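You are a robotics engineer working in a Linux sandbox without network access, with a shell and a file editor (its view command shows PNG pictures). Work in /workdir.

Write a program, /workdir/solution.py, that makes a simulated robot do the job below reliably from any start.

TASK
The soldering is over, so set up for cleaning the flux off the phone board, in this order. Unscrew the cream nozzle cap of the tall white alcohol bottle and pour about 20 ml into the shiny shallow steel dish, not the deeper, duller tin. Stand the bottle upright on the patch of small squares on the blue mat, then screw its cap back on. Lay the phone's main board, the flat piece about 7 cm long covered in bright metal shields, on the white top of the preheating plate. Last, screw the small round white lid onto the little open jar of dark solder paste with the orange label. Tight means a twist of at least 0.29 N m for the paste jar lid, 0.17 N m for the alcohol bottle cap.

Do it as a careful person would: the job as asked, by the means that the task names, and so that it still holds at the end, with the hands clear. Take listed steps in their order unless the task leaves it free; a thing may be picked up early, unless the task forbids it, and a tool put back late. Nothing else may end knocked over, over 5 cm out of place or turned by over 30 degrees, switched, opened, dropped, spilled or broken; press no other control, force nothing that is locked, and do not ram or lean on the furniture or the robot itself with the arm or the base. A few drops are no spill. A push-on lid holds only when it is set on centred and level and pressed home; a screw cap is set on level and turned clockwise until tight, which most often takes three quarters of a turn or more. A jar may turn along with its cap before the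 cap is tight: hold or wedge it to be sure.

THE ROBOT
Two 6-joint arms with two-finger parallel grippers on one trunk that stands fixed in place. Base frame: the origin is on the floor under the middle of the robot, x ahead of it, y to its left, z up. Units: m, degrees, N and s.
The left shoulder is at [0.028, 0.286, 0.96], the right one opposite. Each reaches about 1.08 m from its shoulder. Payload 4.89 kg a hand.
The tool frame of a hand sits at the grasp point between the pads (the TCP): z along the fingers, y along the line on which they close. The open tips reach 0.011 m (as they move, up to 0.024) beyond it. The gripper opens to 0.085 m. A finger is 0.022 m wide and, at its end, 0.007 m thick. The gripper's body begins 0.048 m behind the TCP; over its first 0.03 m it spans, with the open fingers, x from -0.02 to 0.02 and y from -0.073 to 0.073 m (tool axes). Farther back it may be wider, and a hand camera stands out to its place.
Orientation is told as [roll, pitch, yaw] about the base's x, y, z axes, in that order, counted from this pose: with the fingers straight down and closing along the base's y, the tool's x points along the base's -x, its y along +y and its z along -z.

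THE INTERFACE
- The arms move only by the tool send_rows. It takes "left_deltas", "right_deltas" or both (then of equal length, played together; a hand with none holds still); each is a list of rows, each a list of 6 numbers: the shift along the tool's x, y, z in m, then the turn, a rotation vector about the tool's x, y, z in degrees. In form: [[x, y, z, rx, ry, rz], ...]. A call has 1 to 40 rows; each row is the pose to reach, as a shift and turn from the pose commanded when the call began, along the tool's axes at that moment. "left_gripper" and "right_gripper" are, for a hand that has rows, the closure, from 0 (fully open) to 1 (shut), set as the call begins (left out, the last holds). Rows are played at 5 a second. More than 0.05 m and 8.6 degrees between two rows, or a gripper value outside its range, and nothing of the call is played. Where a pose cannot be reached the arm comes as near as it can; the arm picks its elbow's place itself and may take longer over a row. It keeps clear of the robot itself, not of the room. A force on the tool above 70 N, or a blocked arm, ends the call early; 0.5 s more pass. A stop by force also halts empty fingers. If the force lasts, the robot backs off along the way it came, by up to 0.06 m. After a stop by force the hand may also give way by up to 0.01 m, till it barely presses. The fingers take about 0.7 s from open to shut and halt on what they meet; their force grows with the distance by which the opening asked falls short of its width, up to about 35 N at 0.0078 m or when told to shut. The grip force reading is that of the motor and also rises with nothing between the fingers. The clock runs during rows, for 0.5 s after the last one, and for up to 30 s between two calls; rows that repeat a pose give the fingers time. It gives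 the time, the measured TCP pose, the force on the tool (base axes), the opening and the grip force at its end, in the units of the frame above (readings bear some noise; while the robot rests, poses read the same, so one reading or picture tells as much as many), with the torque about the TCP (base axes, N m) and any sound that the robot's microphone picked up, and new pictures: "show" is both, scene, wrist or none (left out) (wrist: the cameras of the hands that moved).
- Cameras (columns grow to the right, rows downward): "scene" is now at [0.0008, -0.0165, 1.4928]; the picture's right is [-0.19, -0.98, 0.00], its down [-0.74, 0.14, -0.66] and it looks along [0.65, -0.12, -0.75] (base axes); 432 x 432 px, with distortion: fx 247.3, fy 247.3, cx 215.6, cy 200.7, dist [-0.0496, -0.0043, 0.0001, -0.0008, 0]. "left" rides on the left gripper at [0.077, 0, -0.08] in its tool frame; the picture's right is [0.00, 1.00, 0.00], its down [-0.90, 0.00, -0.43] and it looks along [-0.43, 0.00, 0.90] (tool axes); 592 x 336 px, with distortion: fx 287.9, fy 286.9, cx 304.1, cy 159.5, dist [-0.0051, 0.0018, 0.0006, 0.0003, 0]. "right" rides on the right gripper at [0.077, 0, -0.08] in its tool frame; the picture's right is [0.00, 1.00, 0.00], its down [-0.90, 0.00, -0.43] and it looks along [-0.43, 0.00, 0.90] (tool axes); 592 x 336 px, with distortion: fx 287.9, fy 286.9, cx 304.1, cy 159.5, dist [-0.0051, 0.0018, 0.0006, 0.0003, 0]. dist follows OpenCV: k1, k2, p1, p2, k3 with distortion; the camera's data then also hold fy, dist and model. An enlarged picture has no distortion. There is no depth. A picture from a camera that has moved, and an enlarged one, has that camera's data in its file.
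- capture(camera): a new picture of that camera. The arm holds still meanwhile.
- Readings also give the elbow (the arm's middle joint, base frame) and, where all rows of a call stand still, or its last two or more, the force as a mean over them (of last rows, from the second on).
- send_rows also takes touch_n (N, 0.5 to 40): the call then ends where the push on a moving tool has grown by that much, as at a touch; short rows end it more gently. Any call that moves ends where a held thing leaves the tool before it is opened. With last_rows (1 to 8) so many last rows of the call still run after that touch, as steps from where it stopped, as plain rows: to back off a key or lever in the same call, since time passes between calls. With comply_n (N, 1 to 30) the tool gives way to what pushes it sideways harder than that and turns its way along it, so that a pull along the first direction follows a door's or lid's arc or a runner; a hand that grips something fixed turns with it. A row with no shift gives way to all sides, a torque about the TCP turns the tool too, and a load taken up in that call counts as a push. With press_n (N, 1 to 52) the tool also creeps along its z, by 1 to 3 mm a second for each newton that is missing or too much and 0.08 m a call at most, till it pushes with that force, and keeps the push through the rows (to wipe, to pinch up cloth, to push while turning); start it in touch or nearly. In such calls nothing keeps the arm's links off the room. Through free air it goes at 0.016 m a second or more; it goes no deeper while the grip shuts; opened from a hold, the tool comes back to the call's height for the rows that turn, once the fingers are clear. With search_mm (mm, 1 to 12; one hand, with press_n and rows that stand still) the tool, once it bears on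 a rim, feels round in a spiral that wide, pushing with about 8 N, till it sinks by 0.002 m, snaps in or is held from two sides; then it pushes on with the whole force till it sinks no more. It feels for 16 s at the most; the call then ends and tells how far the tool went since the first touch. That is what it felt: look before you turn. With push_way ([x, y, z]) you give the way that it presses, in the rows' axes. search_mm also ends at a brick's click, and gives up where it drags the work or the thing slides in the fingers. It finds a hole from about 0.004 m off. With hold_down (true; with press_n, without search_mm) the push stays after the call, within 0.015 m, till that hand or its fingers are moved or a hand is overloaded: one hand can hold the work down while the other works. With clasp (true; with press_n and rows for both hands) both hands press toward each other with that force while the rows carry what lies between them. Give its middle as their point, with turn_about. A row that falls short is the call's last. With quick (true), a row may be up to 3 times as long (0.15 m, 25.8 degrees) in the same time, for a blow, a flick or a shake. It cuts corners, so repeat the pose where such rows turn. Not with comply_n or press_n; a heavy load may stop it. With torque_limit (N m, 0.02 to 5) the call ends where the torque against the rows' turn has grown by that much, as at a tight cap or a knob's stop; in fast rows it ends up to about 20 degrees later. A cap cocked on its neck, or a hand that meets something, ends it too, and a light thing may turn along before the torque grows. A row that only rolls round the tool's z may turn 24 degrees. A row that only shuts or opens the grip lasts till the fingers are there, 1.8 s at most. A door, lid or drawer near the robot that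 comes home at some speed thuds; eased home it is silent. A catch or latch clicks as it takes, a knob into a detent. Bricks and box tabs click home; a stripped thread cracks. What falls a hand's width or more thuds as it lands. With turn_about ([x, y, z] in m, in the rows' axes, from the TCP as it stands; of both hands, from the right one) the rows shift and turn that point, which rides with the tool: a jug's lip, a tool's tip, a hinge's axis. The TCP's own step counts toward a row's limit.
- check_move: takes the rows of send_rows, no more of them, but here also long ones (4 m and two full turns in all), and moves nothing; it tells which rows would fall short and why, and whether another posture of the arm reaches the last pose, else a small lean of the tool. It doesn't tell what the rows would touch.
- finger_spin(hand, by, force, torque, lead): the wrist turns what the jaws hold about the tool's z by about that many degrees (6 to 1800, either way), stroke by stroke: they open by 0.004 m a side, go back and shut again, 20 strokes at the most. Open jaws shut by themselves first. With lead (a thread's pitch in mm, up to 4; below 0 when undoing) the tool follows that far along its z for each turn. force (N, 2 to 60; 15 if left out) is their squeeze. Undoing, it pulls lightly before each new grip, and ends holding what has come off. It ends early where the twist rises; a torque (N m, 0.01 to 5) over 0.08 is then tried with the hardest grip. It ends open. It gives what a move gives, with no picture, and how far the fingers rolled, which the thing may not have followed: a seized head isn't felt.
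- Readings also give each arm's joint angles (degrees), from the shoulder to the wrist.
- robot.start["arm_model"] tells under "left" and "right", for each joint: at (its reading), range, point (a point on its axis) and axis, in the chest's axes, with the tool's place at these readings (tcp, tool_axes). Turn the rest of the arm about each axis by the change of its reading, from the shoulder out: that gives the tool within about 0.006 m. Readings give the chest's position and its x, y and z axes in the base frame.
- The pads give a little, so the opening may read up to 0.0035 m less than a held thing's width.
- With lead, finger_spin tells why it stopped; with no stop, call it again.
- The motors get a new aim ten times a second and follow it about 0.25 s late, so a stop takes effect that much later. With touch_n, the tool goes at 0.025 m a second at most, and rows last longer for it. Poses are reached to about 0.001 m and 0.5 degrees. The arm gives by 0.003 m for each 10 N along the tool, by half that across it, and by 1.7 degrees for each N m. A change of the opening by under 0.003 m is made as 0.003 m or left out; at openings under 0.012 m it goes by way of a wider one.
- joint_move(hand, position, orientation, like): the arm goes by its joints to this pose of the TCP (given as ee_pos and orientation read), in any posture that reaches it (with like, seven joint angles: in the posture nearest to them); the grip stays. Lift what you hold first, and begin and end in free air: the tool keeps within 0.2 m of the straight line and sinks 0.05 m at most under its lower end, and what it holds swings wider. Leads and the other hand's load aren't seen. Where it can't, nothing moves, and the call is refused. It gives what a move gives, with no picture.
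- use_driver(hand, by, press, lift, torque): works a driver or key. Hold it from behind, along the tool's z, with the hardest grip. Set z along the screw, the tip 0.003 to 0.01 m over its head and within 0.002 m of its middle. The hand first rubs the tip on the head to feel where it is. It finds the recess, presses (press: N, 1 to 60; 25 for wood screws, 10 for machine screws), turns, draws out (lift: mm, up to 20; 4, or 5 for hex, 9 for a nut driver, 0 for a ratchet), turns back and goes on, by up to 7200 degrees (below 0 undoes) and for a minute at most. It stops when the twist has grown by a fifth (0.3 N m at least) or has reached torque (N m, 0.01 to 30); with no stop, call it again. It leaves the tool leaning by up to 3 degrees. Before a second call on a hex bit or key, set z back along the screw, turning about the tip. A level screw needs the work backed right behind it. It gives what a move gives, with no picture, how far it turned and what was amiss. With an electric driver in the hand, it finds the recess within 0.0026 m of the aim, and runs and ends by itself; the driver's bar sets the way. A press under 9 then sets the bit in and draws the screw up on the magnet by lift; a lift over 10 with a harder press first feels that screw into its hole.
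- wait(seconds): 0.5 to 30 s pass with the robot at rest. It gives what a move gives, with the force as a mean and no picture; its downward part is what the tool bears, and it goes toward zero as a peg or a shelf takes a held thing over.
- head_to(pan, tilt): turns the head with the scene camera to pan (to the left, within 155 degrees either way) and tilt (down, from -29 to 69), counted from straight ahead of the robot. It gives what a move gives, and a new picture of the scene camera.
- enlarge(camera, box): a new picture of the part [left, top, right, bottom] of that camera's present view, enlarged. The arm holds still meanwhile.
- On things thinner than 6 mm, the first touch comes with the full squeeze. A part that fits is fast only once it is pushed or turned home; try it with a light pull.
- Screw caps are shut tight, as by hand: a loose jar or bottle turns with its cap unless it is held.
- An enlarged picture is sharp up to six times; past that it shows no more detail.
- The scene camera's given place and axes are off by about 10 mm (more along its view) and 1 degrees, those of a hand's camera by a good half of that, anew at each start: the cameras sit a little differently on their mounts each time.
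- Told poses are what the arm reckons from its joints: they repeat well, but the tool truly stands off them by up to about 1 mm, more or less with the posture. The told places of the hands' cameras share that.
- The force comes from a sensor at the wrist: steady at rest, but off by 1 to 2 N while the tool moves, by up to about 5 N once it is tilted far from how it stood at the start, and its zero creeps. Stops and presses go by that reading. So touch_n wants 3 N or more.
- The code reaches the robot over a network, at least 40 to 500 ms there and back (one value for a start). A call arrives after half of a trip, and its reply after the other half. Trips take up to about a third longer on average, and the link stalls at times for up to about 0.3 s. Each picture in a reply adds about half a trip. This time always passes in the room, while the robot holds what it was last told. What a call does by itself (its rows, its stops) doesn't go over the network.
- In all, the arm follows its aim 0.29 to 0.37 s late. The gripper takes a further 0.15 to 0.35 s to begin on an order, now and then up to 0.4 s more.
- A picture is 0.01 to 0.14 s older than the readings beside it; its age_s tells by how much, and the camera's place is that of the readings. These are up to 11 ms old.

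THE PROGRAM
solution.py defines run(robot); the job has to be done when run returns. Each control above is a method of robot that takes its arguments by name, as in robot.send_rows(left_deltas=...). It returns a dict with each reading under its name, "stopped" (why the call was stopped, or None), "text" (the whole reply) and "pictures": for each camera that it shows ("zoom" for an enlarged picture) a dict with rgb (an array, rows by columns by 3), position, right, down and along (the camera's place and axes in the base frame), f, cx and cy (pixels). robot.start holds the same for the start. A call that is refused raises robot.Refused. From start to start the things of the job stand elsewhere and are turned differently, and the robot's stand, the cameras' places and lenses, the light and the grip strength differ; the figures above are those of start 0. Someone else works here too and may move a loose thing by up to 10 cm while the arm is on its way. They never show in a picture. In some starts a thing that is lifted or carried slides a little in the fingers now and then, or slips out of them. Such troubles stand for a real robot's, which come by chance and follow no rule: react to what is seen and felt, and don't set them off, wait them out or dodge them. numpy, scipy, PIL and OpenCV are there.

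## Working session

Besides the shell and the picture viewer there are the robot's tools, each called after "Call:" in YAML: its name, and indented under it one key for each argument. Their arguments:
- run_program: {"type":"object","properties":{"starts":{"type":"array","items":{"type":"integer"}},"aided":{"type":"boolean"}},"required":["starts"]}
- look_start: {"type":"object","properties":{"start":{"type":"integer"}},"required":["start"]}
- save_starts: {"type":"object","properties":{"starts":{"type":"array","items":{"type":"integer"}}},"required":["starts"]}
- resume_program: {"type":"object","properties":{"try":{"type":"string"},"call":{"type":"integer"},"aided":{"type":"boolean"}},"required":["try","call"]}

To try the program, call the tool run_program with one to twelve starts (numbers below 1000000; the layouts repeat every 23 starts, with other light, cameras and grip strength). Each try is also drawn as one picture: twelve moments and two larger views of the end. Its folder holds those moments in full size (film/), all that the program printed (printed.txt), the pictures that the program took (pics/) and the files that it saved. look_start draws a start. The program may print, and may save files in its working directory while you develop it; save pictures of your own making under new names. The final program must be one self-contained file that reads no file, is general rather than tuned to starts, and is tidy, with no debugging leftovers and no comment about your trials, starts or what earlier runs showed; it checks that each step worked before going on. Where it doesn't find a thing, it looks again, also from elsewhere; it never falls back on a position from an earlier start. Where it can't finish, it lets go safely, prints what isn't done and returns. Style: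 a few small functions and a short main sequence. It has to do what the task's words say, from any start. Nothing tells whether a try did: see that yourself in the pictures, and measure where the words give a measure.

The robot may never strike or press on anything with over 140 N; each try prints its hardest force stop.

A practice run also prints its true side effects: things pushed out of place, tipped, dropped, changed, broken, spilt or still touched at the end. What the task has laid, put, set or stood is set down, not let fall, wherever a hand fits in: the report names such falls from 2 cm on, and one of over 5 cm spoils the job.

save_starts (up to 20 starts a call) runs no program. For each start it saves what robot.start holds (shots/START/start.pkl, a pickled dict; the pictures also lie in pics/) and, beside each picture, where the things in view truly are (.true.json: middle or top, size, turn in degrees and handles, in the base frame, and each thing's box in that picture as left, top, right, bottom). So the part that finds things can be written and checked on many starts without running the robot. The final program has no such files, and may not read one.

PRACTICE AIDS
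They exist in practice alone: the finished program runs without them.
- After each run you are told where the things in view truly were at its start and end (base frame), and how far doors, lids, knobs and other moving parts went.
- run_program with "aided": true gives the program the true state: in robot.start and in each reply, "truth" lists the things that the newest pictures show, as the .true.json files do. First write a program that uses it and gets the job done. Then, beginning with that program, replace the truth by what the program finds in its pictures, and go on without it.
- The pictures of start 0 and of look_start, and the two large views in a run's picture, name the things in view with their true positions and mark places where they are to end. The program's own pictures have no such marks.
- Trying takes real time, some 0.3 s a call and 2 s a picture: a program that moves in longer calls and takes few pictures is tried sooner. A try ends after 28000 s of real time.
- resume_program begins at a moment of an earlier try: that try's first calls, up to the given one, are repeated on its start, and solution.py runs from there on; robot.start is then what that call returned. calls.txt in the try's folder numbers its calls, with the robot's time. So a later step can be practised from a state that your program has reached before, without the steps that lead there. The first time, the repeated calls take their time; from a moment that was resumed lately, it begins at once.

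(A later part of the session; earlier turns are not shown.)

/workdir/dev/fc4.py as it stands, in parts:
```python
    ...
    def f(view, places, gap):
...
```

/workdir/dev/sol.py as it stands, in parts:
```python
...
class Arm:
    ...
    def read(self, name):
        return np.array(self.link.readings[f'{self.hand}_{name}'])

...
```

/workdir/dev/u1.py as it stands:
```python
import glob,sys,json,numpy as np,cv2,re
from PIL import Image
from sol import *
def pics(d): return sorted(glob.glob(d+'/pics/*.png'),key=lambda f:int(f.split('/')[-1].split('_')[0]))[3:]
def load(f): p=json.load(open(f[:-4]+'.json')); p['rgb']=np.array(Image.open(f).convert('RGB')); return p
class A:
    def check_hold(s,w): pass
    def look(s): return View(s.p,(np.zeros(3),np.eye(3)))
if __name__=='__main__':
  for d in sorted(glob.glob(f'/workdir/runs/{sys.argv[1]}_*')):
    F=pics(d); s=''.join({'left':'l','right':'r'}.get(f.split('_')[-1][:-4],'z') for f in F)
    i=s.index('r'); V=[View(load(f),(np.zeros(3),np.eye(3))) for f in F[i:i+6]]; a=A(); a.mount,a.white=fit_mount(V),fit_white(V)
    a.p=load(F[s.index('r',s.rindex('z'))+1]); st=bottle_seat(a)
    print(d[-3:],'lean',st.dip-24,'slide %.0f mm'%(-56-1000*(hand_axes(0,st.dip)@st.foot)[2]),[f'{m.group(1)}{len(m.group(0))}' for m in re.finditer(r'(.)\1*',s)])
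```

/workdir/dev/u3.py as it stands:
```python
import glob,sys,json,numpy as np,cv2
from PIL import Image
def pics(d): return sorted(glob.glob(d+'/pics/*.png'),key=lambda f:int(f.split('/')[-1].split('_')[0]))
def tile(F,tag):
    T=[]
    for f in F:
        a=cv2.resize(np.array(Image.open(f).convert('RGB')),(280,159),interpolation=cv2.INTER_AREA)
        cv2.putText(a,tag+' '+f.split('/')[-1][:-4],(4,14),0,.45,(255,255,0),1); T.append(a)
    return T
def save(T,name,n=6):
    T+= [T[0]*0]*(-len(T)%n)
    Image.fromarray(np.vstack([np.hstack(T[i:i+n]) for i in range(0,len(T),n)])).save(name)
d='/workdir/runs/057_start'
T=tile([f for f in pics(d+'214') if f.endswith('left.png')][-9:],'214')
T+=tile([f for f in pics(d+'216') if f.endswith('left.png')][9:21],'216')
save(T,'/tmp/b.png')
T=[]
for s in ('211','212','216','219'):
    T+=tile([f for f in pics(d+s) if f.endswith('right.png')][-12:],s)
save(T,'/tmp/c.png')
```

View /tmp/c.png

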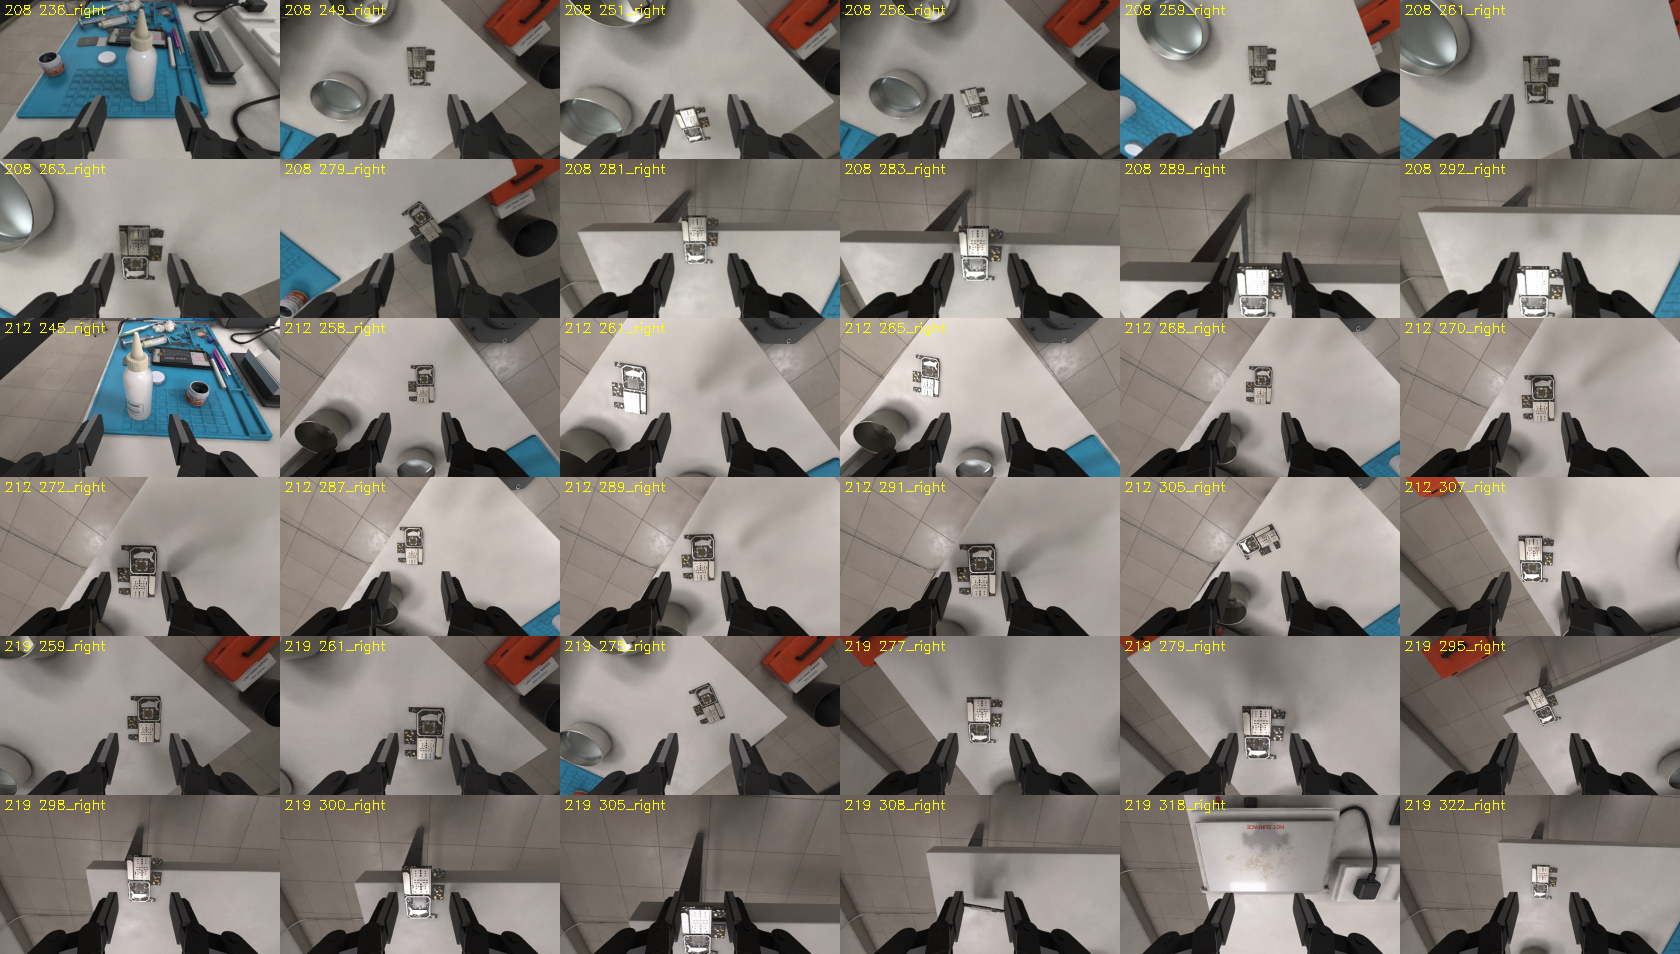

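Call:
run_program:
  starts: [220,221,222,223,224,225,226,227,228,229,230,231]

```text
start 220: the program ran to its end; ended at 849 s after 453 calls; force stops 0; side effects: none; picture: runs/058_start220/film.png
truly, at the start (base frame, m): alcohol bottle middle [0.527, -0.062, 0.803], turned -173.0 degrees; steel dipping dish middle [0.693, -0.05, 0.764], turned -1.0 degrees; mat screw grid top [0.599, 0.174, 0.753], turned -90.0 degrees; phone main board middle [0.53, 0.013, 0.751], turned -113.0 degrees; preheating plate top top [0.855, -0.06, 0.829], turned -90.0 degrees; solder paste jar middle [0.588, 0.149, 0.768], turned -17.0 degrees; flux syringe middle [0.562, 0.378, 0.762], turned 118.0 degrees; flux syringe cap middle [0.529, 0.36, 0.762], turned 118.0 degrees; phone battery middle [0.617, 0.32, 0.76], turned -91.0 degrees; earpiece speaker middle [0.554, 0.348, 0.754], turned -89.0 degrees; grey screwdriver middle [0.529, 0.393, 0.761], turned 125.0 degrees; opened phone middle [0.629, 0.318, 0.757], turned -91.0 degrees; flex cable middle [0.633, 0.389, 0.755], turned -90.0 degrees; plastic pry pick middle [0.545, 0.3, 0.753], turned -90.0 degrees; charging board middle [0.627, 0.414, 0.754], turned -90.0 degrees; stencil case middle [0.512, 0.3, 0.754], turned -90.0 degrees
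truly, at the end (base frame, m): alcohol bottle middle [0.654, 0.158, 0.806], turned -160.0 degrees; steel dipping dish middle [0.693, -0.05, 0.764], turned -1.0 degrees; mat screw grid top [0.599, 0.174, 0.753], turned -90.0 degrees; phone main board middle [0.847, -0.06, 0.83], turned 91.0 degrees; preheating plate top top [0.855, -0.06, 0.829], turned -90.0 degrees; solder paste jar middle [0.587, 0.148, 0.768], turned -27.0 degrees; grey screwdriver middle [0.529, 0.393, 0.761], turned 125.0 degrees; flux syringe middle [0.562, 0.378, 0.762], turned 118.0 degrees; earpiece speaker middle [0.554, 0.348, 0.754], turned -89.0 degrees; toothbrush middle [0.525, 0.467, 0.758], turned 129.0 degrees; stencil case middle [0.512, 0.3, 0.754], turned -90.0 degrees; plastic pry pick middle [0.545, 0.3, 0.753], turned -90.0 degrees; phone battery middle [0.617, 0.32, 0.76], turned -91.0 degrees; flex cable middle [0.633, 0.389, 0.755], turned -90.0 degrees; charging board middle [0.627, 0.414, 0.754], turned -90.0 degrees; crumpled tissue middle [0.6, 0.49, 0.76]
truly, parts that move: plate temperature dial turns from 0 (shut) to 270 (open) degrees: 0 at the start, 0 to 0 on the way, 0 at the end; preheating plate switch turns from 0 (shut) to 44 (open) degrees: -0 at the start, -0 to -0 on the way, -0 at the end; tweezers arm turns from 0 (shut) to 3 (open) degrees: -0 at the start, -0 to -0 on the way, -0 at the end
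Poured about 20 ml.
Tightened the cap to 0.32 N m.
Tightened the lid to 0.50 N m.
The bench is set up.

start 221: the program ran to its end; ended at 752 s after 462 calls; force stops 0; side effects: none; picture: runs/058_start221/film.png
truly, at the start (base frame, m): alcohol bottle middle [0.382, -0.08, 0.803], turned 175.0 degrees; steel dipping dish middle [0.499, -0.215, 0.764], turned 19.0 degrees; mat screw grid top [0.499, 0.124, 0.753], turned -90.0 degrees; phone main board middle [0.491, -0.118, 0.751], turned -42.0 degrees; preheating plate top top [0.755, -0.11, 0.829], turned -90.0 degrees; solder paste jar middle [0.555, 0.186, 0.768], turned 95.0 degrees; scrap tin middle [0.605, -0.21, 0.768], turned -90.0 degrees; scrap shield middle [0.605, -0.224, 0.755], turned 0.0 degrees; preheating plate switch middle [0.667, -0.19, 0.775], turned to -0.0 degrees (shut 0.0, open 44.0); scrap shield middle [0.593, -0.203, 0.755], turned -120.0 degrees; scrap shield middle [0.617, -0.203, 0.755], turned 120.0 degrees; paste jar lid middle [0.47, 0.19, 0.757], turned -90.0 degrees; marker pen middle [0.603, 0.222, 0.757], turned -1.0 degrees; plate temperature dial middle [0.67, -0.134, 0.779], turned to 0.0 degrees (shut 0.0, open 270.0); phone battery middle [0.517, 0.27, 0.76], turned -91.0 degrees; opened phone middle [0.529, 0.268, 0.757], turned -91.0 degrees
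truly, at the end (base frame, m): alcohol bottle middle [0.508, 0.109, 0.806], turned 170.0 degrees; steel dipping dish middle [0.499, -0.215, 0.764], turned 19.0 degrees; mat screw grid top [0.499, 0.124, 0.753], turned -90.0 degrees; phone main board middle [0.746, -0.109, 0.83], turned 89.0 degrees; preheating plate top top [0.755, -0.11, 0.829], turned -90.0 degrees; solder paste jar middle [0.558, 0.189, 0.768], turned 75.0 degrees; crumpled tissue middle [0.5, 0.44, 0.76]; flux syringe middle [0.462, 0.328, 0.762], turned 118.0 degrees; flex cable middle [0.533, 0.339, 0.755], turned -90.0 degrees; toothbrush middle [0.425, 0.417, 0.758], turned 129.0 degrees; flux syringe cap middle [0.429, 0.31, 0.762], turned 118.0 degrees; phone battery middle [0.517, 0.27, 0.76], turned -91.0 degrees; grey screwdriver middle [0.429, 0.343, 0.761], turned 125.0 degrees; earpiece speaker middle [0.454, 0.298, 0.754], turned -89.0 degrees; focus knob middle [0.561, 0.674, 0.965], turned to -0.2 degrees (shut -300.0, open 300.0); opened phone middle [0.529, 0.268, 0.757], turned -91.0 degrees
truly, parts that move: preheating plate switch turns from 0 (shut) to 44 (open) degrees: -0 at the start, -0 to -0 on the way, -0 at the end; plate temperature dial turns from 0 (shut) to 270 (open) degrees: 0 at the start, 0 to 0 on the way, 0 at the end; tweezers arm turns from 0 (shut) to 3 (open) degrees: -0 at the start, -0 to -0 on the way, -0 at the end; focus knob turns from -300 (shut) to 300 (open) degrees: -0.2 at the start, -0.2 to -0.2 on the way, -0.2 at the end
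Poured about 21 ml.
Tightened the cap to 0.31 N m.
Tightened the lid to 0.44 N m.
The bench is set up.

start 222: the program ran to its end; ended at 694 s after 383 calls; force stops 0; side effects: none; picture: runs/058_start222/film.png
truly, at the start (base frame, m): alcohol bottle middle [0.578, -0.015, 0.803], turned -161.0 degrees; steel dipping dish middle [0.663, -0.046, 0.764], turned 110.0 degrees; mat screw grid top [0.549, 0.174, 0.753], turned -90.0 degrees; phone main board middle [0.435, 0.076, 0.751], turned -170.0 degrees; preheating plate top top [0.805, -0.06, 0.829], turned -90.0 degrees; solder paste jar middle [0.542, 0.167, 0.768], turned 31.0 degrees; alcohol bottle cap middle [0.578, -0.015, 0.865], turned -161.0 degrees; phone battery middle [0.567, 0.32, 0.76], turned -91.0 degrees; opened phone middle [0.579, 0.318, 0.757], turned -91.0 degrees; vibration motor middle [0.631, 0.357, 0.754], turned -90.0 degrees; marker pen cap middle [0.653, 0.322, 0.757], turned -1.0 degrees; flux syringe middle [0.512, 0.378, 0.762], turned 118.0 degrees; flex cable middle [0.583, 0.389, 0.755], turned -90.0 degrees; proximity sensor middle [0.634, 0.387, 0.754], turned -90.0 degrees; coin motor middle [0.616, 0.405, 0.754], turned -90.0 degrees; purple screwdriver middle [0.671, 0.303, 0.757], turned 2.0 degrees
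truly, at the end (base frame, m): alcohol bottle middle [0.611, 0.157, 0.806], turned -146.0 degrees; steel dipping dish middle [0.663, -0.046, 0.764], turned 110.0 degrees; mat screw grid top [0.549, 0.174, 0.753], turned -90.0 degrees; phone main board middle [0.802, -0.065, 0.83], turned 91.0 degrees; preheating plate top top [0.805, -0.06, 0.829], turned -90.0 degrees; solder paste jar middle [0.543, 0.167, 0.768], turned 27.0 degrees; flux syringe middle [0.512, 0.378, 0.762], turned 118.0 degrees; grey screwdriver middle [0.479, 0.393, 0.761], turned 125.0 degrees; earpiece speaker middle [0.504, 0.348, 0.754], turned -89.0 degrees; phone battery middle [0.567, 0.32, 0.76], turned -91.0 degrees; flex cable middle [0.583, 0.389, 0.755], turned -90.0 degrees; opened phone middle [0.579, 0.318, 0.757], turned -91.0 degrees; toothbrush middle [0.475, 0.467, 0.758], turned 129.0 degrees; plastic pry pick middle [0.495, 0.3, 0.753], turned -90.0 degrees; alcohol bottle cap middle [0.611, 0.157, 0.868], turned -47.0 degrees; crumpled tissue middle [0.55, 0.49, 0.76]
truly, parts that move: plate temperature dial turns from 0 (shut) to 270 (open) degrees: 0 at the start, 0 to 0 on the way, 0 at the end; preheating plate switch turns from 0 (shut) to 44 (open) degrees: -0 at the start, -0 to -0 on the way, -0 at the end; tweezers arm turns from 0 (shut) to 3 (open) degrees: -0 at the start, -0 to -0 on the way, -0 at the end
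Poured about 20 ml.
Tightened the cap to 0.28 N m.
Tightened the lid to 0.41 N m.
The bench is set up.

start 223: the program ran to its end; ended at 650 s after 364 calls; force stops 0; side effects: none; picture: runs/058_start223/film.png
truly, at the start (base frame, m): alcohol bottle middle [0.54, 0.014, 0.803], turned -165.0 degrees; steel dipping dish middle [0.62, 0.029, 0.764], turned 76.0 degrees; mat screw grid top [0.549, 0.174, 0.753], turned -90.0 degrees; phone main board middle [0.45, 0.062, 0.751], turned 61.0 degrees; preheating plate top top [0.805, -0.06, 0.829], turned -90.0 degrees; solder paste jar middle [0.593, 0.179, 0.768], turned -56.0 degrees; alcohol bottle cap middle [0.54, 0.014, 0.865], turned -165.0 degrees; paste jar lid middle [0.52, 0.24, 0.757], turned -90.0 degrees; phone battery middle [0.567, 0.32, 0.76], turned -91.0 degrees; plastic pry pick middle [0.495, 0.3, 0.753], turned -90.0 degrees; opened phone middle [0.579, 0.318, 0.757], turned -91.0 degrees; flux syringe cap middle [0.479, 0.36, 0.762], turned 118.0 degrees; stencil case middle [0.462, 0.3, 0.754], turned -90.0 degrees; earpiece speaker middle [0.504, 0.348, 0.754], turned -89.0 degrees; flux syringe middle [0.512, 0.378, 0.762], turned 118.0 degrees; grey screwdriver middle [0.479, 0.393, 0.761], turned 125.0 degrees
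truly, at the end (base frame, m): alcohol bottle middle [0.493, 0.158, 0.806], turned -152.0 degrees; steel dipping dish middle [0.62, 0.029, 0.764], turned 76.0 degrees; mat screw grid top [0.549, 0.174, 0.753], turned -90.0 degrees; phone main board middle [0.796, -0.061, 0.83], turned 92.0 degrees; preheating plate top top [0.805, -0.06, 0.829], turned -90.0 degrees; solder paste jar middle [0.593, 0.179, 0.768], turned -65.0 degrees; flux syringe middle [0.512, 0.378, 0.762], turned 118.0 degrees; flux syringe cap middle [0.479, 0.36, 0.762], turned 118.0 degrees; grey screwdriver middle [0.479, 0.393, 0.761], turned 125.0 degrees; alcohol bottle cap middle [0.493, 0.158, 0.868], turned -55.0 degrees; earpiece speaker middle [0.504, 0.348, 0.754], turned -89.0 degrees; phone battery middle [0.567, 0.32, 0.76], turned -91.0 degrees; opened phone middle [0.579, 0.318, 0.757], turned -91.0 degrees; toothbrush middle [0.475, 0.467, 0.758], turned 129.0 degrees; plastic pry pick middle [0.495, 0.3, 0.753], turned -90.0 degrees; crumpled tissue middle [0.55, 0.49, 0.76]
truly, parts that move: plate temperature dial turns from 0 (shut) to 270 (open) degrees: 0 at the start, 0 to 0 on the way, 0 at the end; preheating plate switch turns from 0 (shut) to 44 (open) degrees: -0 at the start, -0 to -0 on the way, -0 at the end; tweezers arm turns from 0 (shut) to 3 (open) degrees: -0 at the start, -0 to -0 on the way, -0 at the end
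Poured about 21 ml.
Tightened the cap to 0.29 N m.
Tightened the lid to 0.42 N m.
The bench is set up.

start 224: the program ran to its end; ended at 631 s after 392 calls; force stops 0; side effects: none; picture: runs/058_start224/film.png
truly, at the start (base frame, m): alcohol bottle middle [0.42, -0.054, 0.803], turned -41.0 degrees; steel dipping dish middle [0.614, -0.037, 0.764], turned 88.0 degrees; mat screw grid top [0.499, 0.124, 0.753], turned -90.0 degrees; phone main board middle [0.45, -0.13, 0.751], turned 49.0 degrees; preheating plate top top [0.755, -0.11, 0.829], turned -90.0 degrees; solder paste jar middle [0.576, 0.109, 0.768], turned 141.0 degrees; alcohol bottle cap middle [0.42, -0.054, 0.865], turned -41.0 degrees; tweezers arm middle [0.627, 0.261, 0.757], turned to -0.0 degrees (shut 0.0, open 3.0); purple screwdriver middle [0.621, 0.253, 0.757], turned 2.0 degrees; marker pen cap middle [0.603, 0.272, 0.757], turned -1.0 degrees; marker pen middle [0.603, 0.222, 0.757], turned -1.0 degrees; tweezers middle [0.627, 0.268, 0.754], turned -177.0 degrees; iron stand middle [0.685, 0.215, 0.772], turned -90.0 degrees; vibration motor middle [0.581, 0.307, 0.754], turned -90.0 degrees; solder mask vial middle [0.622, 0.358, 0.759], turned 1.0 degrees; opened phone middle [0.529, 0.268, 0.757], turned -91.0 degrees
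truly, at the end (base frame, m): alcohol bottle middle [0.442, 0.105, 0.806], turned -39.0 degrees; steel dipping dish middle [0.614, -0.037, 0.764], turned 88.0 degrees; mat screw grid top [0.499, 0.124, 0.753], turned -90.0 degrees; phone main board middle [0.754, -0.108, 0.83], turned 89.0 degrees; preheating plate top top [0.755, -0.11, 0.829], turned -90.0 degrees; solder paste jar middle [0.575, 0.109, 0.768], turned 141.0 degrees; flux syringe middle [0.462, 0.328, 0.762], turned 118.0 degrees; crumpled tissue middle [0.5, 0.44, 0.76]; flex cable middle [0.533, 0.339, 0.755], turned -90.0 degrees; toothbrush middle [0.425, 0.417, 0.758], turned 129.0 degrees; flux syringe cap middle [0.429, 0.31, 0.762], turned 118.0 degrees; phone battery middle [0.517, 0.27, 0.76], turned -91.0 degrees; grey screwdriver middle [0.429, 0.343, 0.761], turned 125.0 degrees; earpiece speaker middle [0.454, 0.298, 0.754], turned -89.0 degrees; focus knob middle [0.561, 0.674, 0.965], turned to -0.2 degrees (shut -300.0, open 300.0); opened phone middle [0.529, 0.268, 0.757], turned -91.0 degrees
truly, parts that move: tweezers arm turns from 0 (shut) to 3 (open) degrees: -0 at the start, -0 to -0 on the way, -0 at the end; plate temperature dial turns from 0 (shut) to 270 (open) degrees: 0 at the start, 0 to 0 on the way, 0 at the end; preheating plate switch turns from 0 (shut) to 44 (open) degrees: -0 at the start, -0 to -0 on the way, -0 at the end; focus knob turns from -300 (shut) to 300 (open) degrees: -0.2 at the start, -0.2 to -0.2 on the way, -0.2 at the end
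Poured about 20 ml.
Tightened the cap to 0.31 N m.
Stopped: the jar is not to be seen. Not done: start lid, hold jar, tighten lid, stand jar

start 225: the program ran to its end; ended at 695 s after 399 calls; force stops 0; side effects: none; picture: runs/058_start225/film.png
truly, at the start (base frame, m): alcohol bottle middle [0.405, -0.159, 0.803], turned -44.0 degrees; steel dipping dish middle [0.568, -0.058, 0.764], turned 68.0 degrees; mat screw grid top [0.499, 0.124, 0.753], turned -90.0 degrees; phone main board middle [0.476, -0.023, 0.751], turned 20.0 degrees; preheating plate top top [0.755, -0.11, 0.829], turned -90.0 degrees; solder paste jar middle [0.543, 0.184, 0.768], turned -131.0 degrees; preheating plate switch middle [0.667, -0.19, 0.775], turned to -0.0 degrees (shut 0.0, open 44.0); scrap tin middle [0.605, -0.21, 0.768], turned -90.0 degrees; scrap shield middle [0.605, -0.224, 0.755], turned 0.0 degrees; scrap shield middle [0.617, -0.203, 0.755], turned 120.0 degrees; iron stand middle [0.685, 0.215, 0.772], turned -90.0 degrees; scrap shield middle [0.593, -0.203, 0.755], turned -120.0 degrees; tweezers arm middle [0.627, 0.261, 0.757], turned to -0.0 degrees (shut 0.0, open 3.0); marker pen middle [0.603, 0.222, 0.757], turned -1.0 degrees; purple screwdriver middle [0.621, 0.253, 0.757], turned 2.0 degrees; tweezers middle [0.627, 0.268, 0.754], turned -177.0 degrees
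truly, at the end (base frame, m): alcohol bottle middle [0.5, 0.108, 0.806], turned -50.0 degrees; steel dipping dish middle [0.568, -0.058, 0.764], turned 68.0 degrees; mat screw grid top [0.499, 0.124, 0.753], turned -90.0 degrees; phone main board middle [0.747, -0.11, 0.83], turned 91.0 degrees; preheating plate top top [0.755, -0.11, 0.829], turned -90.0 degrees; solder paste jar middle [0.544, 0.182, 0.768], turned -142.0 degrees; charging board middle [0.527, 0.364, 0.754], turned -90.0 degrees; crumpled tissue middle [0.5, 0.44, 0.76]; flux syringe middle [0.462, 0.328, 0.762], turned 118.0 degrees; flex cable middle [0.533, 0.339, 0.755], turned -90.0 degrees; toothbrush middle [0.425, 0.417, 0.758], turned 129.0 degrees; flux syringe cap middle [0.429, 0.31, 0.762], turned 118.0 degrees; phone battery middle [0.517, 0.27, 0.76], turned -91.0 degrees; grey screwdriver middle [0.429, 0.343, 0.761], turned 125.0 degrees; loudspeaker module middle [0.596, 0.442, 0.754], turned -90.0 degrees; earpiece speaker middle [0.454, 0.298, 0.754], turned -89.0 degrees
truly, parts that move: preheating plate switch turns from 0 (shut) to 44 (open) degrees: -0 at the start, -0 to -0 on the way, -0 at the end; tweezers arm turns from 0 (shut) to 3 (open) degrees: -0 at the start, -0 to -0 on the way, -0 at the end; plate temperature dial turns from 0 (shut) to 270 (open) degrees: 0 at the start, 0 to 0 on the way, 0 at the end
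Poured about 18 ml.
Tightened the cap to 0.29 N m.
Tightened the lid to 0.44 N m.
The bench is set up.

start 226: the program ran to its end; ended at 739 s after 398 calls; force stops 0; side effects: none; picture: runs/058_start226/film.png
truly, at the start (base frame, m): alcohol bottle middle [0.406, 0.025, 0.803], turned 50.0 degrees; steel dipping dish middle [0.613, 0.021, 0.764], turned 136.0 degrees; mat screw grid top [0.499, 0.124, 0.753], turned -90.0 degrees; phone main board middle [0.485, -0.114, 0.751], turned 39.0 degrees; preheating plate top top [0.755, -0.11, 0.829], turned -90.0 degrees; solder paste jar middle [0.502, 0.135, 0.768], turned 137.0 degrees; marker pen cap middle [0.603, 0.272, 0.757], turned -1.0 degrees; tweezers arm middle [0.627, 0.261, 0.757], turned to -0.0 degrees (shut 0.0, open 3.0); purple screwdriver middle [0.621, 0.253, 0.757], turned 2.0 degrees; solder mask vial middle [0.622, 0.358, 0.759], turned 1.0 degrees; vibration motor middle [0.581, 0.307, 0.754], turned -90.0 degrees; proximity sensor middle [0.584, 0.337, 0.754], turned -90.0 degrees; boot lead middle [0.619, 0.358, 0.759], turned -91.0 degrees; solder mask vial cap middle [0.622, 0.368, 0.759], turned 1.0 degrees; tweezers middle [0.627, 0.268, 0.754], turned -177.0 degrees; coin motor middle [0.566, 0.355, 0.754], turned -90.0 degrees
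truly, at the end (base frame, m): alcohol bottle middle [0.559, 0.107, 0.806], turned 41.0 degrees; steel dipping dish middle [0.613, 0.021, 0.764], turned 136.0 degrees; mat screw grid top [0.499, 0.124, 0.753], turned -90.0 degrees; phone main board middle [0.747, -0.11, 0.83], turned 91.0 degrees; preheating plate top top [0.755, -0.11, 0.829], turned -90.0 degrees; solder paste jar middle [0.501, 0.135, 0.768], turned 135.0 degrees; crumpled tissue middle [0.5, 0.44, 0.76]; flux syringe middle [0.462, 0.328, 0.762], turned 118.0 degrees; flex cable middle [0.533, 0.339, 0.755], turned -90.0 degrees; proximity sensor middle [0.584, 0.337, 0.754], turned -90.0 degrees; toothbrush middle [0.425, 0.417, 0.758], turned 129.0 degrees; vibration motor middle [0.581, 0.307, 0.754], turned -90.0 degrees; boot lead middle [0.619, 0.358, 0.759], turned -91.0 degrees; phone battery middle [0.517, 0.27, 0.76], turned -91.0 degrees; grey screwdriver middle [0.429, 0.343, 0.761], turned 125.0 degrees; focus knob middle [0.561, 0.674, 0.965], turned to -0.2 degrees (shut -300.0, open 300.0)
truly, parts that move: tweezers arm turns from 0 (shut) to 3 (open) degrees: -0 at the start, -0 to -0 on the way, -0 at the end; plate temperature dial turns from 0 (shut) to 270 (open) degrees: 0 at the start, 0 to 0 on the way, 0 at the end; preheating plate switch turns from 0 (shut) to 44 (open) degrees: -0 at the start, -0 to -0 on the way, -0 at the end; focus knob turns from -300 (shut) to 300 (open) degrees: -0.2 at the start, -0.2 to -0.2 on the way, -0.2 at the end
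Poured about 19 ml.
Tightened the cap to 0.29 N m.
Tightened the lid to 0.46 N m.
The bench is set up.

start 227: the program ran to its end; ended at 642 s after 383 calls; force stops 0; side effects: none; picture: runs/058_start227/film.png
truly, at the start (base frame, m): alcohol bottle middle [0.495, 0.069, 0.803], turned -172.0 degrees; steel dipping dish middle [0.617, 0.03, 0.764], turned -141.0 degrees; mat screw grid top [0.549, 0.174, 0.753], turned -90.0 degrees; phone main board middle [0.5, -0.143, 0.751], turned -58.0 degrees; preheating plate top top [0.805, -0.06, 0.829], turned -90.0 degrees; solder paste jar middle [0.436, 0.146, 0.768], turned -5.0 degrees; preheating plate switch middle [0.717, -0.14, 0.775], turned to -0.0 degrees (shut 0.0, open 44.0); scrap tin middle [0.655, -0.16, 0.768], turned -90.0 degrees; scrap shield middle [0.655, -0.174, 0.755], turned 0.0 degrees; scrap shield middle [0.667, -0.153, 0.755], turned 120.0 degrees; scrap shield middle [0.643, -0.153, 0.755], turned -120.0 degrees; plate temperature dial middle [0.72, -0.084, 0.779], turned to 0.0 degrees (shut 0.0, open 270.0); alcohol bottle cap middle [0.495, 0.069, 0.865], turned -172.0 degrees; preheating plate middle [0.804, -0.06, 0.789], turned -90.0 degrees; phone battery middle [0.567, 0.32, 0.76], turned -91.0 degrees; paste jar lid middle [0.52, 0.24, 0.757], turned -90.0 degrees
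truly, at the end (base frame, m): alcohol bottle middle [0.591, 0.156, 0.806], turned -162.0 degrees; steel dipping dish middle [0.617, 0.03, 0.764], turned -141.0 degrees; mat screw grid top [0.549, 0.174, 0.753], turned -90.0 degrees; phone main board middle [0.8, -0.06, 0.83], turned 91.0 degrees; preheating plate top top [0.805, -0.06, 0.829], turned -90.0 degrees; solder paste jar middle [0.434, 0.146, 0.768], turned -1.0 degrees; flux syringe middle [0.512, 0.378, 0.762], turned 118.0 degrees; flux syringe cap middle [0.479, 0.36, 0.762], turned 118.0 degrees; grey screwdriver middle [0.479, 0.393, 0.761], turned 125.0 degrees; earpiece speaker middle [0.504, 0.348, 0.754], turned -89.0 degrees; phone battery middle [0.567, 0.32, 0.76], turned -91.0 degrees; flex cable middle [0.583, 0.389, 0.755], turned -90.0 degrees; alcohol bottle cap middle [0.591, 0.156, 0.868], turned -60.0 degrees; charging board middle [0.577, 0.414, 0.754], turned -90.0 degrees; opened phone middle [0.579, 0.318, 0.757], turned -91.0 degrees; plastic pry pick middle [0.495, 0.3, 0.753], turned -90.0 degrees
truly, parts that move: preheating plate switch turns from 0 (shut) to 44 (open) degrees: -0 at the start, -0 to -0 on the way, -0 at the end; plate temperature dial turns from 0 (shut) to 270 (open) degrees: 0 at the start, 0 to 0 on the way, 0 at the end; tweezers arm turns from 0 (shut) to 3 (open) degrees: -0 at the start, -0 to -0 on the way, -0 at the end
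Poured about 20 ml.
Tightened the cap to 0.29 N m.
Tightened the lid to 0.47 N m.
The bench is set up.

start 228: the program ran to its end; ended at 736 s after 364 calls; force stops 0; side effects: none; picture: runs/058_start228/film.png
truly, at the start (base frame, m): alcohol bottle middle [0.519, -0.133, 0.803], turned -39.0 degrees; steel dipping dish middle [0.68, 0.01, 0.764], turned -10.0 degrees; mat screw grid top [0.599, 0.174, 0.753], turned -90.0 degrees; phone main board middle [0.585, -0.137, 0.751], turned 166.0 degrees; preheating plate top top [0.855, -0.06, 0.829], turned -90.0 degrees; solder paste jar middle [0.654, 0.229, 0.768], turned -141.0 degrees; alcohol bottle cap middle [0.519, -0.133, 0.865], turned -39.0 degrees; phone battery middle [0.617, 0.32, 0.76], turned -91.0 degrees; flux syringe middle [0.562, 0.378, 0.762], turned 118.0 degrees; opened phone middle [0.629, 0.318, 0.757], turned -91.0 degrees; flux syringe cap middle [0.529, 0.36, 0.762], turned 118.0 degrees; earpiece speaker middle [0.554, 0.348, 0.754], turned -89.0 degrees; scrap tin middle [0.705, -0.16, 0.768], turned -90.0 degrees; plastic pry pick middle [0.545, 0.3, 0.753], turned -90.0 degrees; scrap shield middle [0.705, -0.174, 0.755], turned 0.0 degrees; flex cable middle [0.633, 0.389, 0.755], turned -90.0 degrees
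truly, at the end (base frame, m): alcohol bottle middle [0.604, 0.159, 0.806], turned -19.0 degrees; steel dipping dish middle [0.68, 0.01, 0.764], turned -10.0 degrees; mat screw grid top [0.599, 0.174, 0.753], turned -90.0 degrees; phone main board middle [0.843, -0.057, 0.83], turned 90.0 degrees; preheating plate top top [0.855, -0.06, 0.829], turned -90.0 degrees; solder paste jar middle [0.654, 0.23, 0.768], turned -145.0 degrees; grey screwdriver middle [0.529, 0.393, 0.761], turned 125.0 degrees; flux syringe cap middle [0.529, 0.36, 0.762], turned 118.0 degrees; flux syringe middle [0.562, 0.378, 0.762], turned 118.0 degrees; earpiece speaker middle [0.554, 0.348, 0.754], turned -89.0 degrees; alcohol bottle cap middle [0.604, 0.159, 0.868], turned 78.0 degrees; toothbrush middle [0.525, 0.467, 0.758], turned 129.0 degrees; stencil case middle [0.512, 0.3, 0.754], turned -90.0 degrees; plastic pry pick middle [0.545, 0.3, 0.753], turned -90.0 degrees; phone battery middle [0.617, 0.32, 0.76], turned -91.0 degrees; flex cable middle [0.633, 0.389, 0.755], turned -90.0 degrees
truly, parts that move: plate temperature dial turns from 0 (shut) to 270 (open) degrees: 0 at the start, 0 to 0 on the way, 0 at the end; preheating plate switch turns from 0 (shut) to 44 (open) degrees: -0 at the start, -0 to -0 on the way, -0 at the end; tweezers arm turns from 0 (shut) to 3 (open) degrees: -0 at the start, -0 to -0 on the way, -0 at the end
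Poured about 19 ml.
Tightened the cap to 0.28 N m.
Tightened the lid to 0.50 N m.
The bench is set up.

start 229: the program ran to its end; ended at 713 s after 371 calls; force stops 0; side effects: none; picture: runs/058_start229/film.png
truly, at the start (base frame, m): alcohol bottle middle [0.461, -0.159, 0.803], turned 68.0 degrees; steel dipping dish middle [0.641, 0.016, 0.764], turned -156.0 degrees; mat screw grid top [0.549, 0.124, 0.753], turned -90.0 degrees; phone main board middle [0.452, -0.003, 0.751], turned -152.0 degrees; preheating plate top top [0.805, -0.11, 0.829], turned -90.0 degrees; solder paste jar middle [0.617, 0.123, 0.768], turned -82.0 degrees; tweezers arm middle [0.677, 0.261, 0.757], turned to -0.0 degrees (shut 0.0, open 3.0); purple screwdriver middle [0.671, 0.253, 0.757], turned 2.0 degrees; marker pen cap middle [0.653, 0.272, 0.757], turned -1.0 degrees; tweezers middle [0.677, 0.268, 0.754], turned -177.0 degrees; solder mask vial middle [0.672, 0.358, 0.759], turned 1.0 degrees; iron stand middle [0.735, 0.215, 0.772], turned -90.0 degrees; boot lead middle [0.669, 0.358, 0.759], turned -91.0 degrees; solder mask vial cap middle [0.672, 0.368, 0.759], turned 1.0 degrees; vibration motor middle [0.631, 0.307, 0.754], turned -90.0 degrees; alcohol bottle cap middle [0.461, -0.159, 0.865], turned 68.0 degrees
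truly, at the end (base frame, m): alcohol bottle middle [0.494, 0.104, 0.806], turned 72.0 degrees; steel dipping dish middle [0.641, 0.016, 0.764], turned -156.0 degrees; mat screw grid top [0.549, 0.124, 0.753], turned -90.0 degrees; phone main board middle [0.808, -0.112, 0.83], turned 91.0 degrees; preheating plate top top [0.805, -0.11, 0.829], turned -90.0 degrees; solder paste jar middle [0.618, 0.124, 0.768], turned -98.0 degrees; flux syringe middle [0.512, 0.328, 0.762], turned 118.0 degrees; grey screwdriver middle [0.479, 0.343, 0.761], turned 125.0 degrees; toothbrush middle [0.475, 0.417, 0.758], turned 129.0 degrees; crumpled tissue middle [0.55, 0.44, 0.76]; flux syringe cap middle [0.479, 0.31, 0.762], turned 118.0 degrees; charging board middle [0.577, 0.364, 0.754], turned -90.0 degrees; flex cable middle [0.583, 0.339, 0.755], turned -90.0 degrees; earpiece speaker middle [0.504, 0.298, 0.754], turned -89.0 degrees; phone battery middle [0.567, 0.27, 0.76], turned -91.0 degrees; opened phone middle [0.579, 0.268, 0.757], turned -91.0 degrees
truly, parts that move: tweezers arm turns from 0 (shut) to 3 (open) degrees: -0 at the start, -0 to -0 on the way, -0 at the end; plate temperature dial turns from 0 (shut) to 270 (open) degrees: 0 at the start, 0 to 0 on the way, 0 at the end; preheating plate switch turns from 0 (shut) to 44 (open) degrees: -0 at the start, -0 to -0 on the way, -0 at the end
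Poured about 18 ml.
Tightened the cap to 0.28 N m.
Tightened the lid to 0.46 N m.
The bench is set up.

start 230: the program ran to its end; ended at 792 s after 399 calls; force stops 0; side effects: none; picture: runs/058_start230/film.png
truly, at the start (base frame, m): alcohol bottle middle [0.468, -0.113, 0.803], turned 81.0 degrees; steel dipping dish middle [0.625, -0.109, 0.764], turned -157.0 degrees; mat screw grid top [0.549, 0.074, 0.753], turned -90.0 degrees; phone main board middle [0.57, -0.258, 0.751], turned -22.0 degrees; preheating plate top top [0.805, -0.16, 0.829], turned -90.0 degrees; solder paste jar middle [0.532, 0.082, 0.768], turned -82.0 degrees; alcohol bottle cap middle [0.468, -0.113, 0.865], turned 81.0 degrees; scrap tin middle [0.655, -0.26, 0.768], turned -90.0 degrees; scrap shield middle [0.655, -0.274, 0.755], turned 0.0 degrees; scrap shield middle [0.643, -0.253, 0.755], turned -120.0 degrees; scrap shield middle [0.667, -0.253, 0.755], turned 120.0 degrees; preheating plate switch middle [0.717, -0.24, 0.775], turned to -0.0 degrees (shut 0.0, open 44.0); paste jar lid middle [0.52, 0.14, 0.757], turned -90.0 degrees; plate temperature dial middle [0.72, -0.184, 0.779], turned to 0.0 degrees (shut 0.0, open 270.0); marker pen middle [0.653, 0.172, 0.757], turned -1.0 degrees; phone battery middle [0.567, 0.22, 0.76], turned -91.0 degrees
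truly, at the end (base frame, m): alcohol bottle middle [0.605, 0.061, 0.806], turned 85.0 degrees; steel dipping dish middle [0.625, -0.109, 0.764], turned -157.0 degrees; mat screw grid top [0.549, 0.074, 0.753], turned -90.0 degrees; phone main board middle [0.794, -0.16, 0.83], turned 91.0 degrees; preheating plate top top [0.805, -0.16, 0.829], turned -90.0 degrees; solder paste jar middle [0.534, 0.081, 0.768], turned -108.0 degrees; crumpled tissue middle [0.55, 0.39, 0.76]; toothbrush middle [0.475, 0.367, 0.758], turned 129.0 degrees; flux syringe middle [0.512, 0.278, 0.762], turned 118.0 degrees; charging board middle [0.577, 0.314, 0.754], turned -90.0 degrees; grey screwdriver middle [0.478, 0.293, 0.761], turned 125.0 degrees; flux syringe cap middle [0.479, 0.26, 0.762], turned 118.0 degrees; flex cable middle [0.583, 0.289, 0.755], turned -90.0 degrees; board holder middle [0.51, 0.523, 0.769], turned -64.0 degrees; black screwdriver middle [0.594, 0.535, 0.768], turned -174.0 degrees; loudspeaker module middle [0.646, 0.392, 0.754], turned -90.0 degrees
truly, parts that move: preheating plate switch turns from 0 (shut) to 44 (open) degrees: -0 at the start, -0 to -0 on the way, -0 at the end; plate temperature dial turns from 0 (shut) to 270 (open) degrees: 0 at the start, 0 to 0 on the way, 0 at the end; tweezers arm turns from 0 (shut) to 3 (open) degrees: -0 at the start, -0 to -0 on the way, -0 at the end
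Poured about 20 ml.
Tightened the cap to 0.29 N m.
Tightened the lid to 0.42 N m.
The bench is set up.

start 231: the program ran to its end; ended at 616 s after 372 calls; force stops 0; side effects: none; picture: runs/058_start231/film.png
truly, at the start (base frame, m): alcohol bottle middle [0.499, -0.096, 0.803], turned 145.0 degrees; steel dipping dish middle [0.618, -0.066, 0.764], turned 57.0 degrees; mat screw grid top [0.549, 0.124, 0.753], turned -90.0 degrees; phone main board middle [0.548, -0.175, 0.751], turned -141.0 degrees; preheating plate top top [0.805, -0.11, 0.829], turned -90.0 degrees; solder paste jar middle [0.427, 0.158, 0.769], turned 32.0 degrees; alcohol bottle cap middle [0.499, -0.096, 0.865], turned 145.0 degrees; marker pen cap middle [0.653, 0.272, 0.757], turned -1.0 degrees; purple screwdriver middle [0.671, 0.253, 0.757], turned 2.0 degrees; tweezers arm middle [0.677, 0.261, 0.757], turned to -0.0 degrees (shut 0.0, open 3.0); vibration motor middle [0.631, 0.307, 0.754], turned -90.0 degrees; phone battery middle [0.567, 0.27, 0.76], turned -91.0 degrees; opened phone middle [0.579, 0.268, 0.757], turned -91.0 degrees; marker pen middle [0.653, 0.222, 0.757], turned -1.0 degrees; tweezers middle [0.677, 0.268, 0.754], turned -177.0 degrees; proximity sensor middle [0.634, 0.337, 0.754], turned -90.0 degrees
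truly, at the end (base frame, m): alcohol bottle middle [0.592, 0.104, 0.806], turned 156.0 degrees; steel dipping dish middle [0.618, -0.066, 0.764], turned 57.0 degrees; mat screw grid top [0.549, 0.124, 0.753], turned -90.0 degrees; phone main board middle [0.803, -0.107, 0.83], turned 91.0 degrees; preheating plate top top [0.805, -0.11, 0.829], turned -90.0 degrees; solder paste jar middle [0.43, 0.158, 0.768], turned 23.0 degrees; flux syringe middle [0.512, 0.328, 0.762], turned 118.0 degrees; crumpled tissue middle [0.55, 0.44, 0.76]; toothbrush middle [0.475, 0.417, 0.758], turned 129.0 degrees; grey screwdriver middle [0.479, 0.343, 0.761], turned 125.0 degrees; flux syringe cap middle [0.479, 0.31, 0.762], turned 118.0 degrees; charging board middle [0.577, 0.364, 0.754], turned -90.0 degrees; flex cable middle [0.583, 0.339, 0.755], turned -90.0 degrees; dark sim tray middle [0.602, 0.385, 0.756], turned -90.0 degrees; earpiece speaker middle [0.504, 0.298, 0.754], turned -89.0 degrees; rear camera middle [0.615, 0.375, 0.755], turned -90.0 degrees
truly, parts that move: tweezers arm turns from 0 (shut) to 3 (open) degrees: -0 at the start, -0 to -0 on the way, -0 at the end; plate temperature dial turns from 0 (shut) to 270 (open) degrees: 0 at the start, 0 to 0 on the way, 0 at the end; preheating plate switch turns from 0 (shut) to 44 (open) degrees: -0 at the start, -0 to -0 on the way, -0 at the end; focus knob turns from -300 (shut) to 300 (open) degrees: -0.2 at the start, -0.2 to -0.2 on the way, -0.2 at the end
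Poured about 19 ml.
Tightened the cap to 0.30 N m.
Tightened the lid to 0.49 N m.
The bench is set up.
```

```bash
cd /workdir/dev; python u1.py 058; cat > u4.py <<'E'
exec(open('u3.py').read().split("d='/workdir")[0])
d='/workdir/runs/058_start'
T=tile([f for f in pics(d+'224') if f.endswith('left.png')][14:],'224')
save(T,'/tmp/c.png',5)
E
python u4.py; tail -110 ../runs/058_start224/calls.txt | cut -c1-150 | awk '{printf "%s | ", $0} NR%3==0{print ""}'
```

```text
220 lean 0 slide 11 mm ['l6', 'r9', 'l3', 'r2', 'l14', 'r2', 'l2', 'z20', 'l3', 'r15', 'l7']
221 lean 0 slide 1 mm ['l6', 'r9', 'l3', 'r10', 'l2', 'z18', 'l3', 'r27', 'l7']
222 lean 0 slide 1 mm ['l6', 'r9', 'l3', 'r3', 'l2', 'z19', 'l3', 'r17', 'l7']
223 lean 0 slide 0 mm ['l6', 'r9', 'l3', 'r3', 'l2', 'z18', 'l3', 'r14', 'l7']
224 lean 0 slide 0 mm ['l6', 'r9', 'l3', 'r3', 'l2', 'z19', 'l3', 'r17', 'l22']
225 lean 0 slide 1 mm ['l6', 'r9', 'l3', 'r3', 'l2', 'z18', 'l3', 'r20', 'l7']
226 lean 0 slide -1 mm ['l6', 'r9', 'l3', 'r3', 'l2', 'z18', 'l3', 'r20', 'l7']
227 lean 4 slide 0 mm ['l6', 'r9', 'l3', 'r3', 'l2', 'z19', 'l3', 'r17', 'l7']
228 lean 0 slide 0 mm ['l6', 'r9', 'l3', 'r3', 'l2', 'z18', 'l3', 'r14', 'l7']
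229 lean 0 slide 1 mm ['l6', 'r9', 'l3', 'r3', 'l2', 'z18', 'l3', 'r14', 'l7']
230 lean 0 slide 0 mm ['l6', 'r9', 'l3', 'r3', 'l2', 'z19', 'l3', 'r17', 'l7']
231 lean 0 slide 0 mm ['l6', 'r9', 'l3', 'r3', 'l2', 'z18', 'l3', 'r14', 'l7']
283 469.1 s send_rows | 284 470.8 s send_rows | 285 472.9 s send_rows | 
286 473.0 s capture | 287 474.6 s send_rows | 288 476.2 s send_rows | 
289 476.3 s capture | 290 478.1 s send_rows | 291 480.8 s send_rows | 
292 482.6 s send_rows | 293 483.5 s send_rows | 294 486.7 s send_rows | 
295 487.6 s send_rows | 296 488.9 s send_rows | 297 490.7 s send_rows | 
298 491.6 s send_rows | 299 492.5 s send_rows | 300 492.7 s capture | 
301 495.6 s send_rows | 302 496.9 s send_rows | 303 500.8 s send_rows | 
304 505.5 s send_rows | 305 505.6 s capture | 306 511.2 s send_rows | 
307 511.4 s capture | 308 514.0 s send_rows | 309 514.1 s capture | 
310 515.2 s send_rows | 311 516.5 s send_rows | 312 518.8 s send_rows | 
313 520.7 s send_rows | 314 524.0 s send_rows | 315 524.1 s capture | 
316 525.1 s send_rows | 317 525.2 s capture | 318 526.3 s send_rows | 
319 527.2 s send_rows | 320 530.0 s send_rows | 321 530.9 s send_rows | 
322 532.3 s send_rows | 323 534.2 s send_rows | 324 535.3 s send_rows | 
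325 537.2 s send_rows | 326 538.1 s send_rows | 327 538.3 s capture | 
328 539.4 s send_rows | 329 540.7 s send_rows | 330 541.6 s send_rows | 
331 541.8 s capture | 332 543.2 s send_rows | 333 544.1 s send_rows | 
334 544.3 s capture | 335 545.6 s send_rows | 336 546.6 s send_rows | 
337 546.7 s capture | 338 548.1 s send_rows | 339 549.0 s send_rows | 
340 549.2 s capture | 341 552.0 s send_rows | 342 555.8 s send_rows | 
343 555.9 s capture | 344 557.0 s send_rows | 345 558.3 s send_rows | 
346 559.2 s send_rows | 347 559.4 s capture | 348 560.7 s send_rows | 
349 561.6 s send_rows | 350 561.8 s capture | 351 563.2 s send_rows | 
352 564.1 s send_rows | 353 564.2 s capture | 354 565.6 s send_rows | 
355 566.6 s send_rows | 356 566.7 s capture | 357 576.0 s send_rows | 
358 576.2 s capture | 359 578.8 s send_rows | 360 579.0 s capture | 
361 580.0 s send_rows | 362 581.3 s send_rows | 363 583.0 s send_rows | 
364 584.4 s send_rows | 365 585.3 s send_rows | 366 585.5 s capture | 
367 587.3 s send_rows | 368 588.6 s send_rows | 369 589.6 s send_rows | 
370 589.7 s capture | 371 591.1 s send_rows | 372 592.1 s send_rows | 
373 592.2 s capture | 374 593.6 s send_rows | 375 594.5 s send_rows | 
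376 594.7 s capture | 377 596.1 s send_rows | 378 597.0 s send_rows | 
379 597.1 s capture | 380 599.0 s send_rows | 381 600.9 s send_rows | 
382 602.2 s send_rows | 383 604.0 s send_rows | 384 605.1 s send_rows | 
385 606.4 s send_rows | 386 611.3 s send_rows | 387 619.4 s send_rows | 
388 620.4 s send_rows | 389 621.7 s send_rows | 390 623.6 s send_rows | 
391 625.4 s send_rows | 392 630.7 s send_rows | 
```

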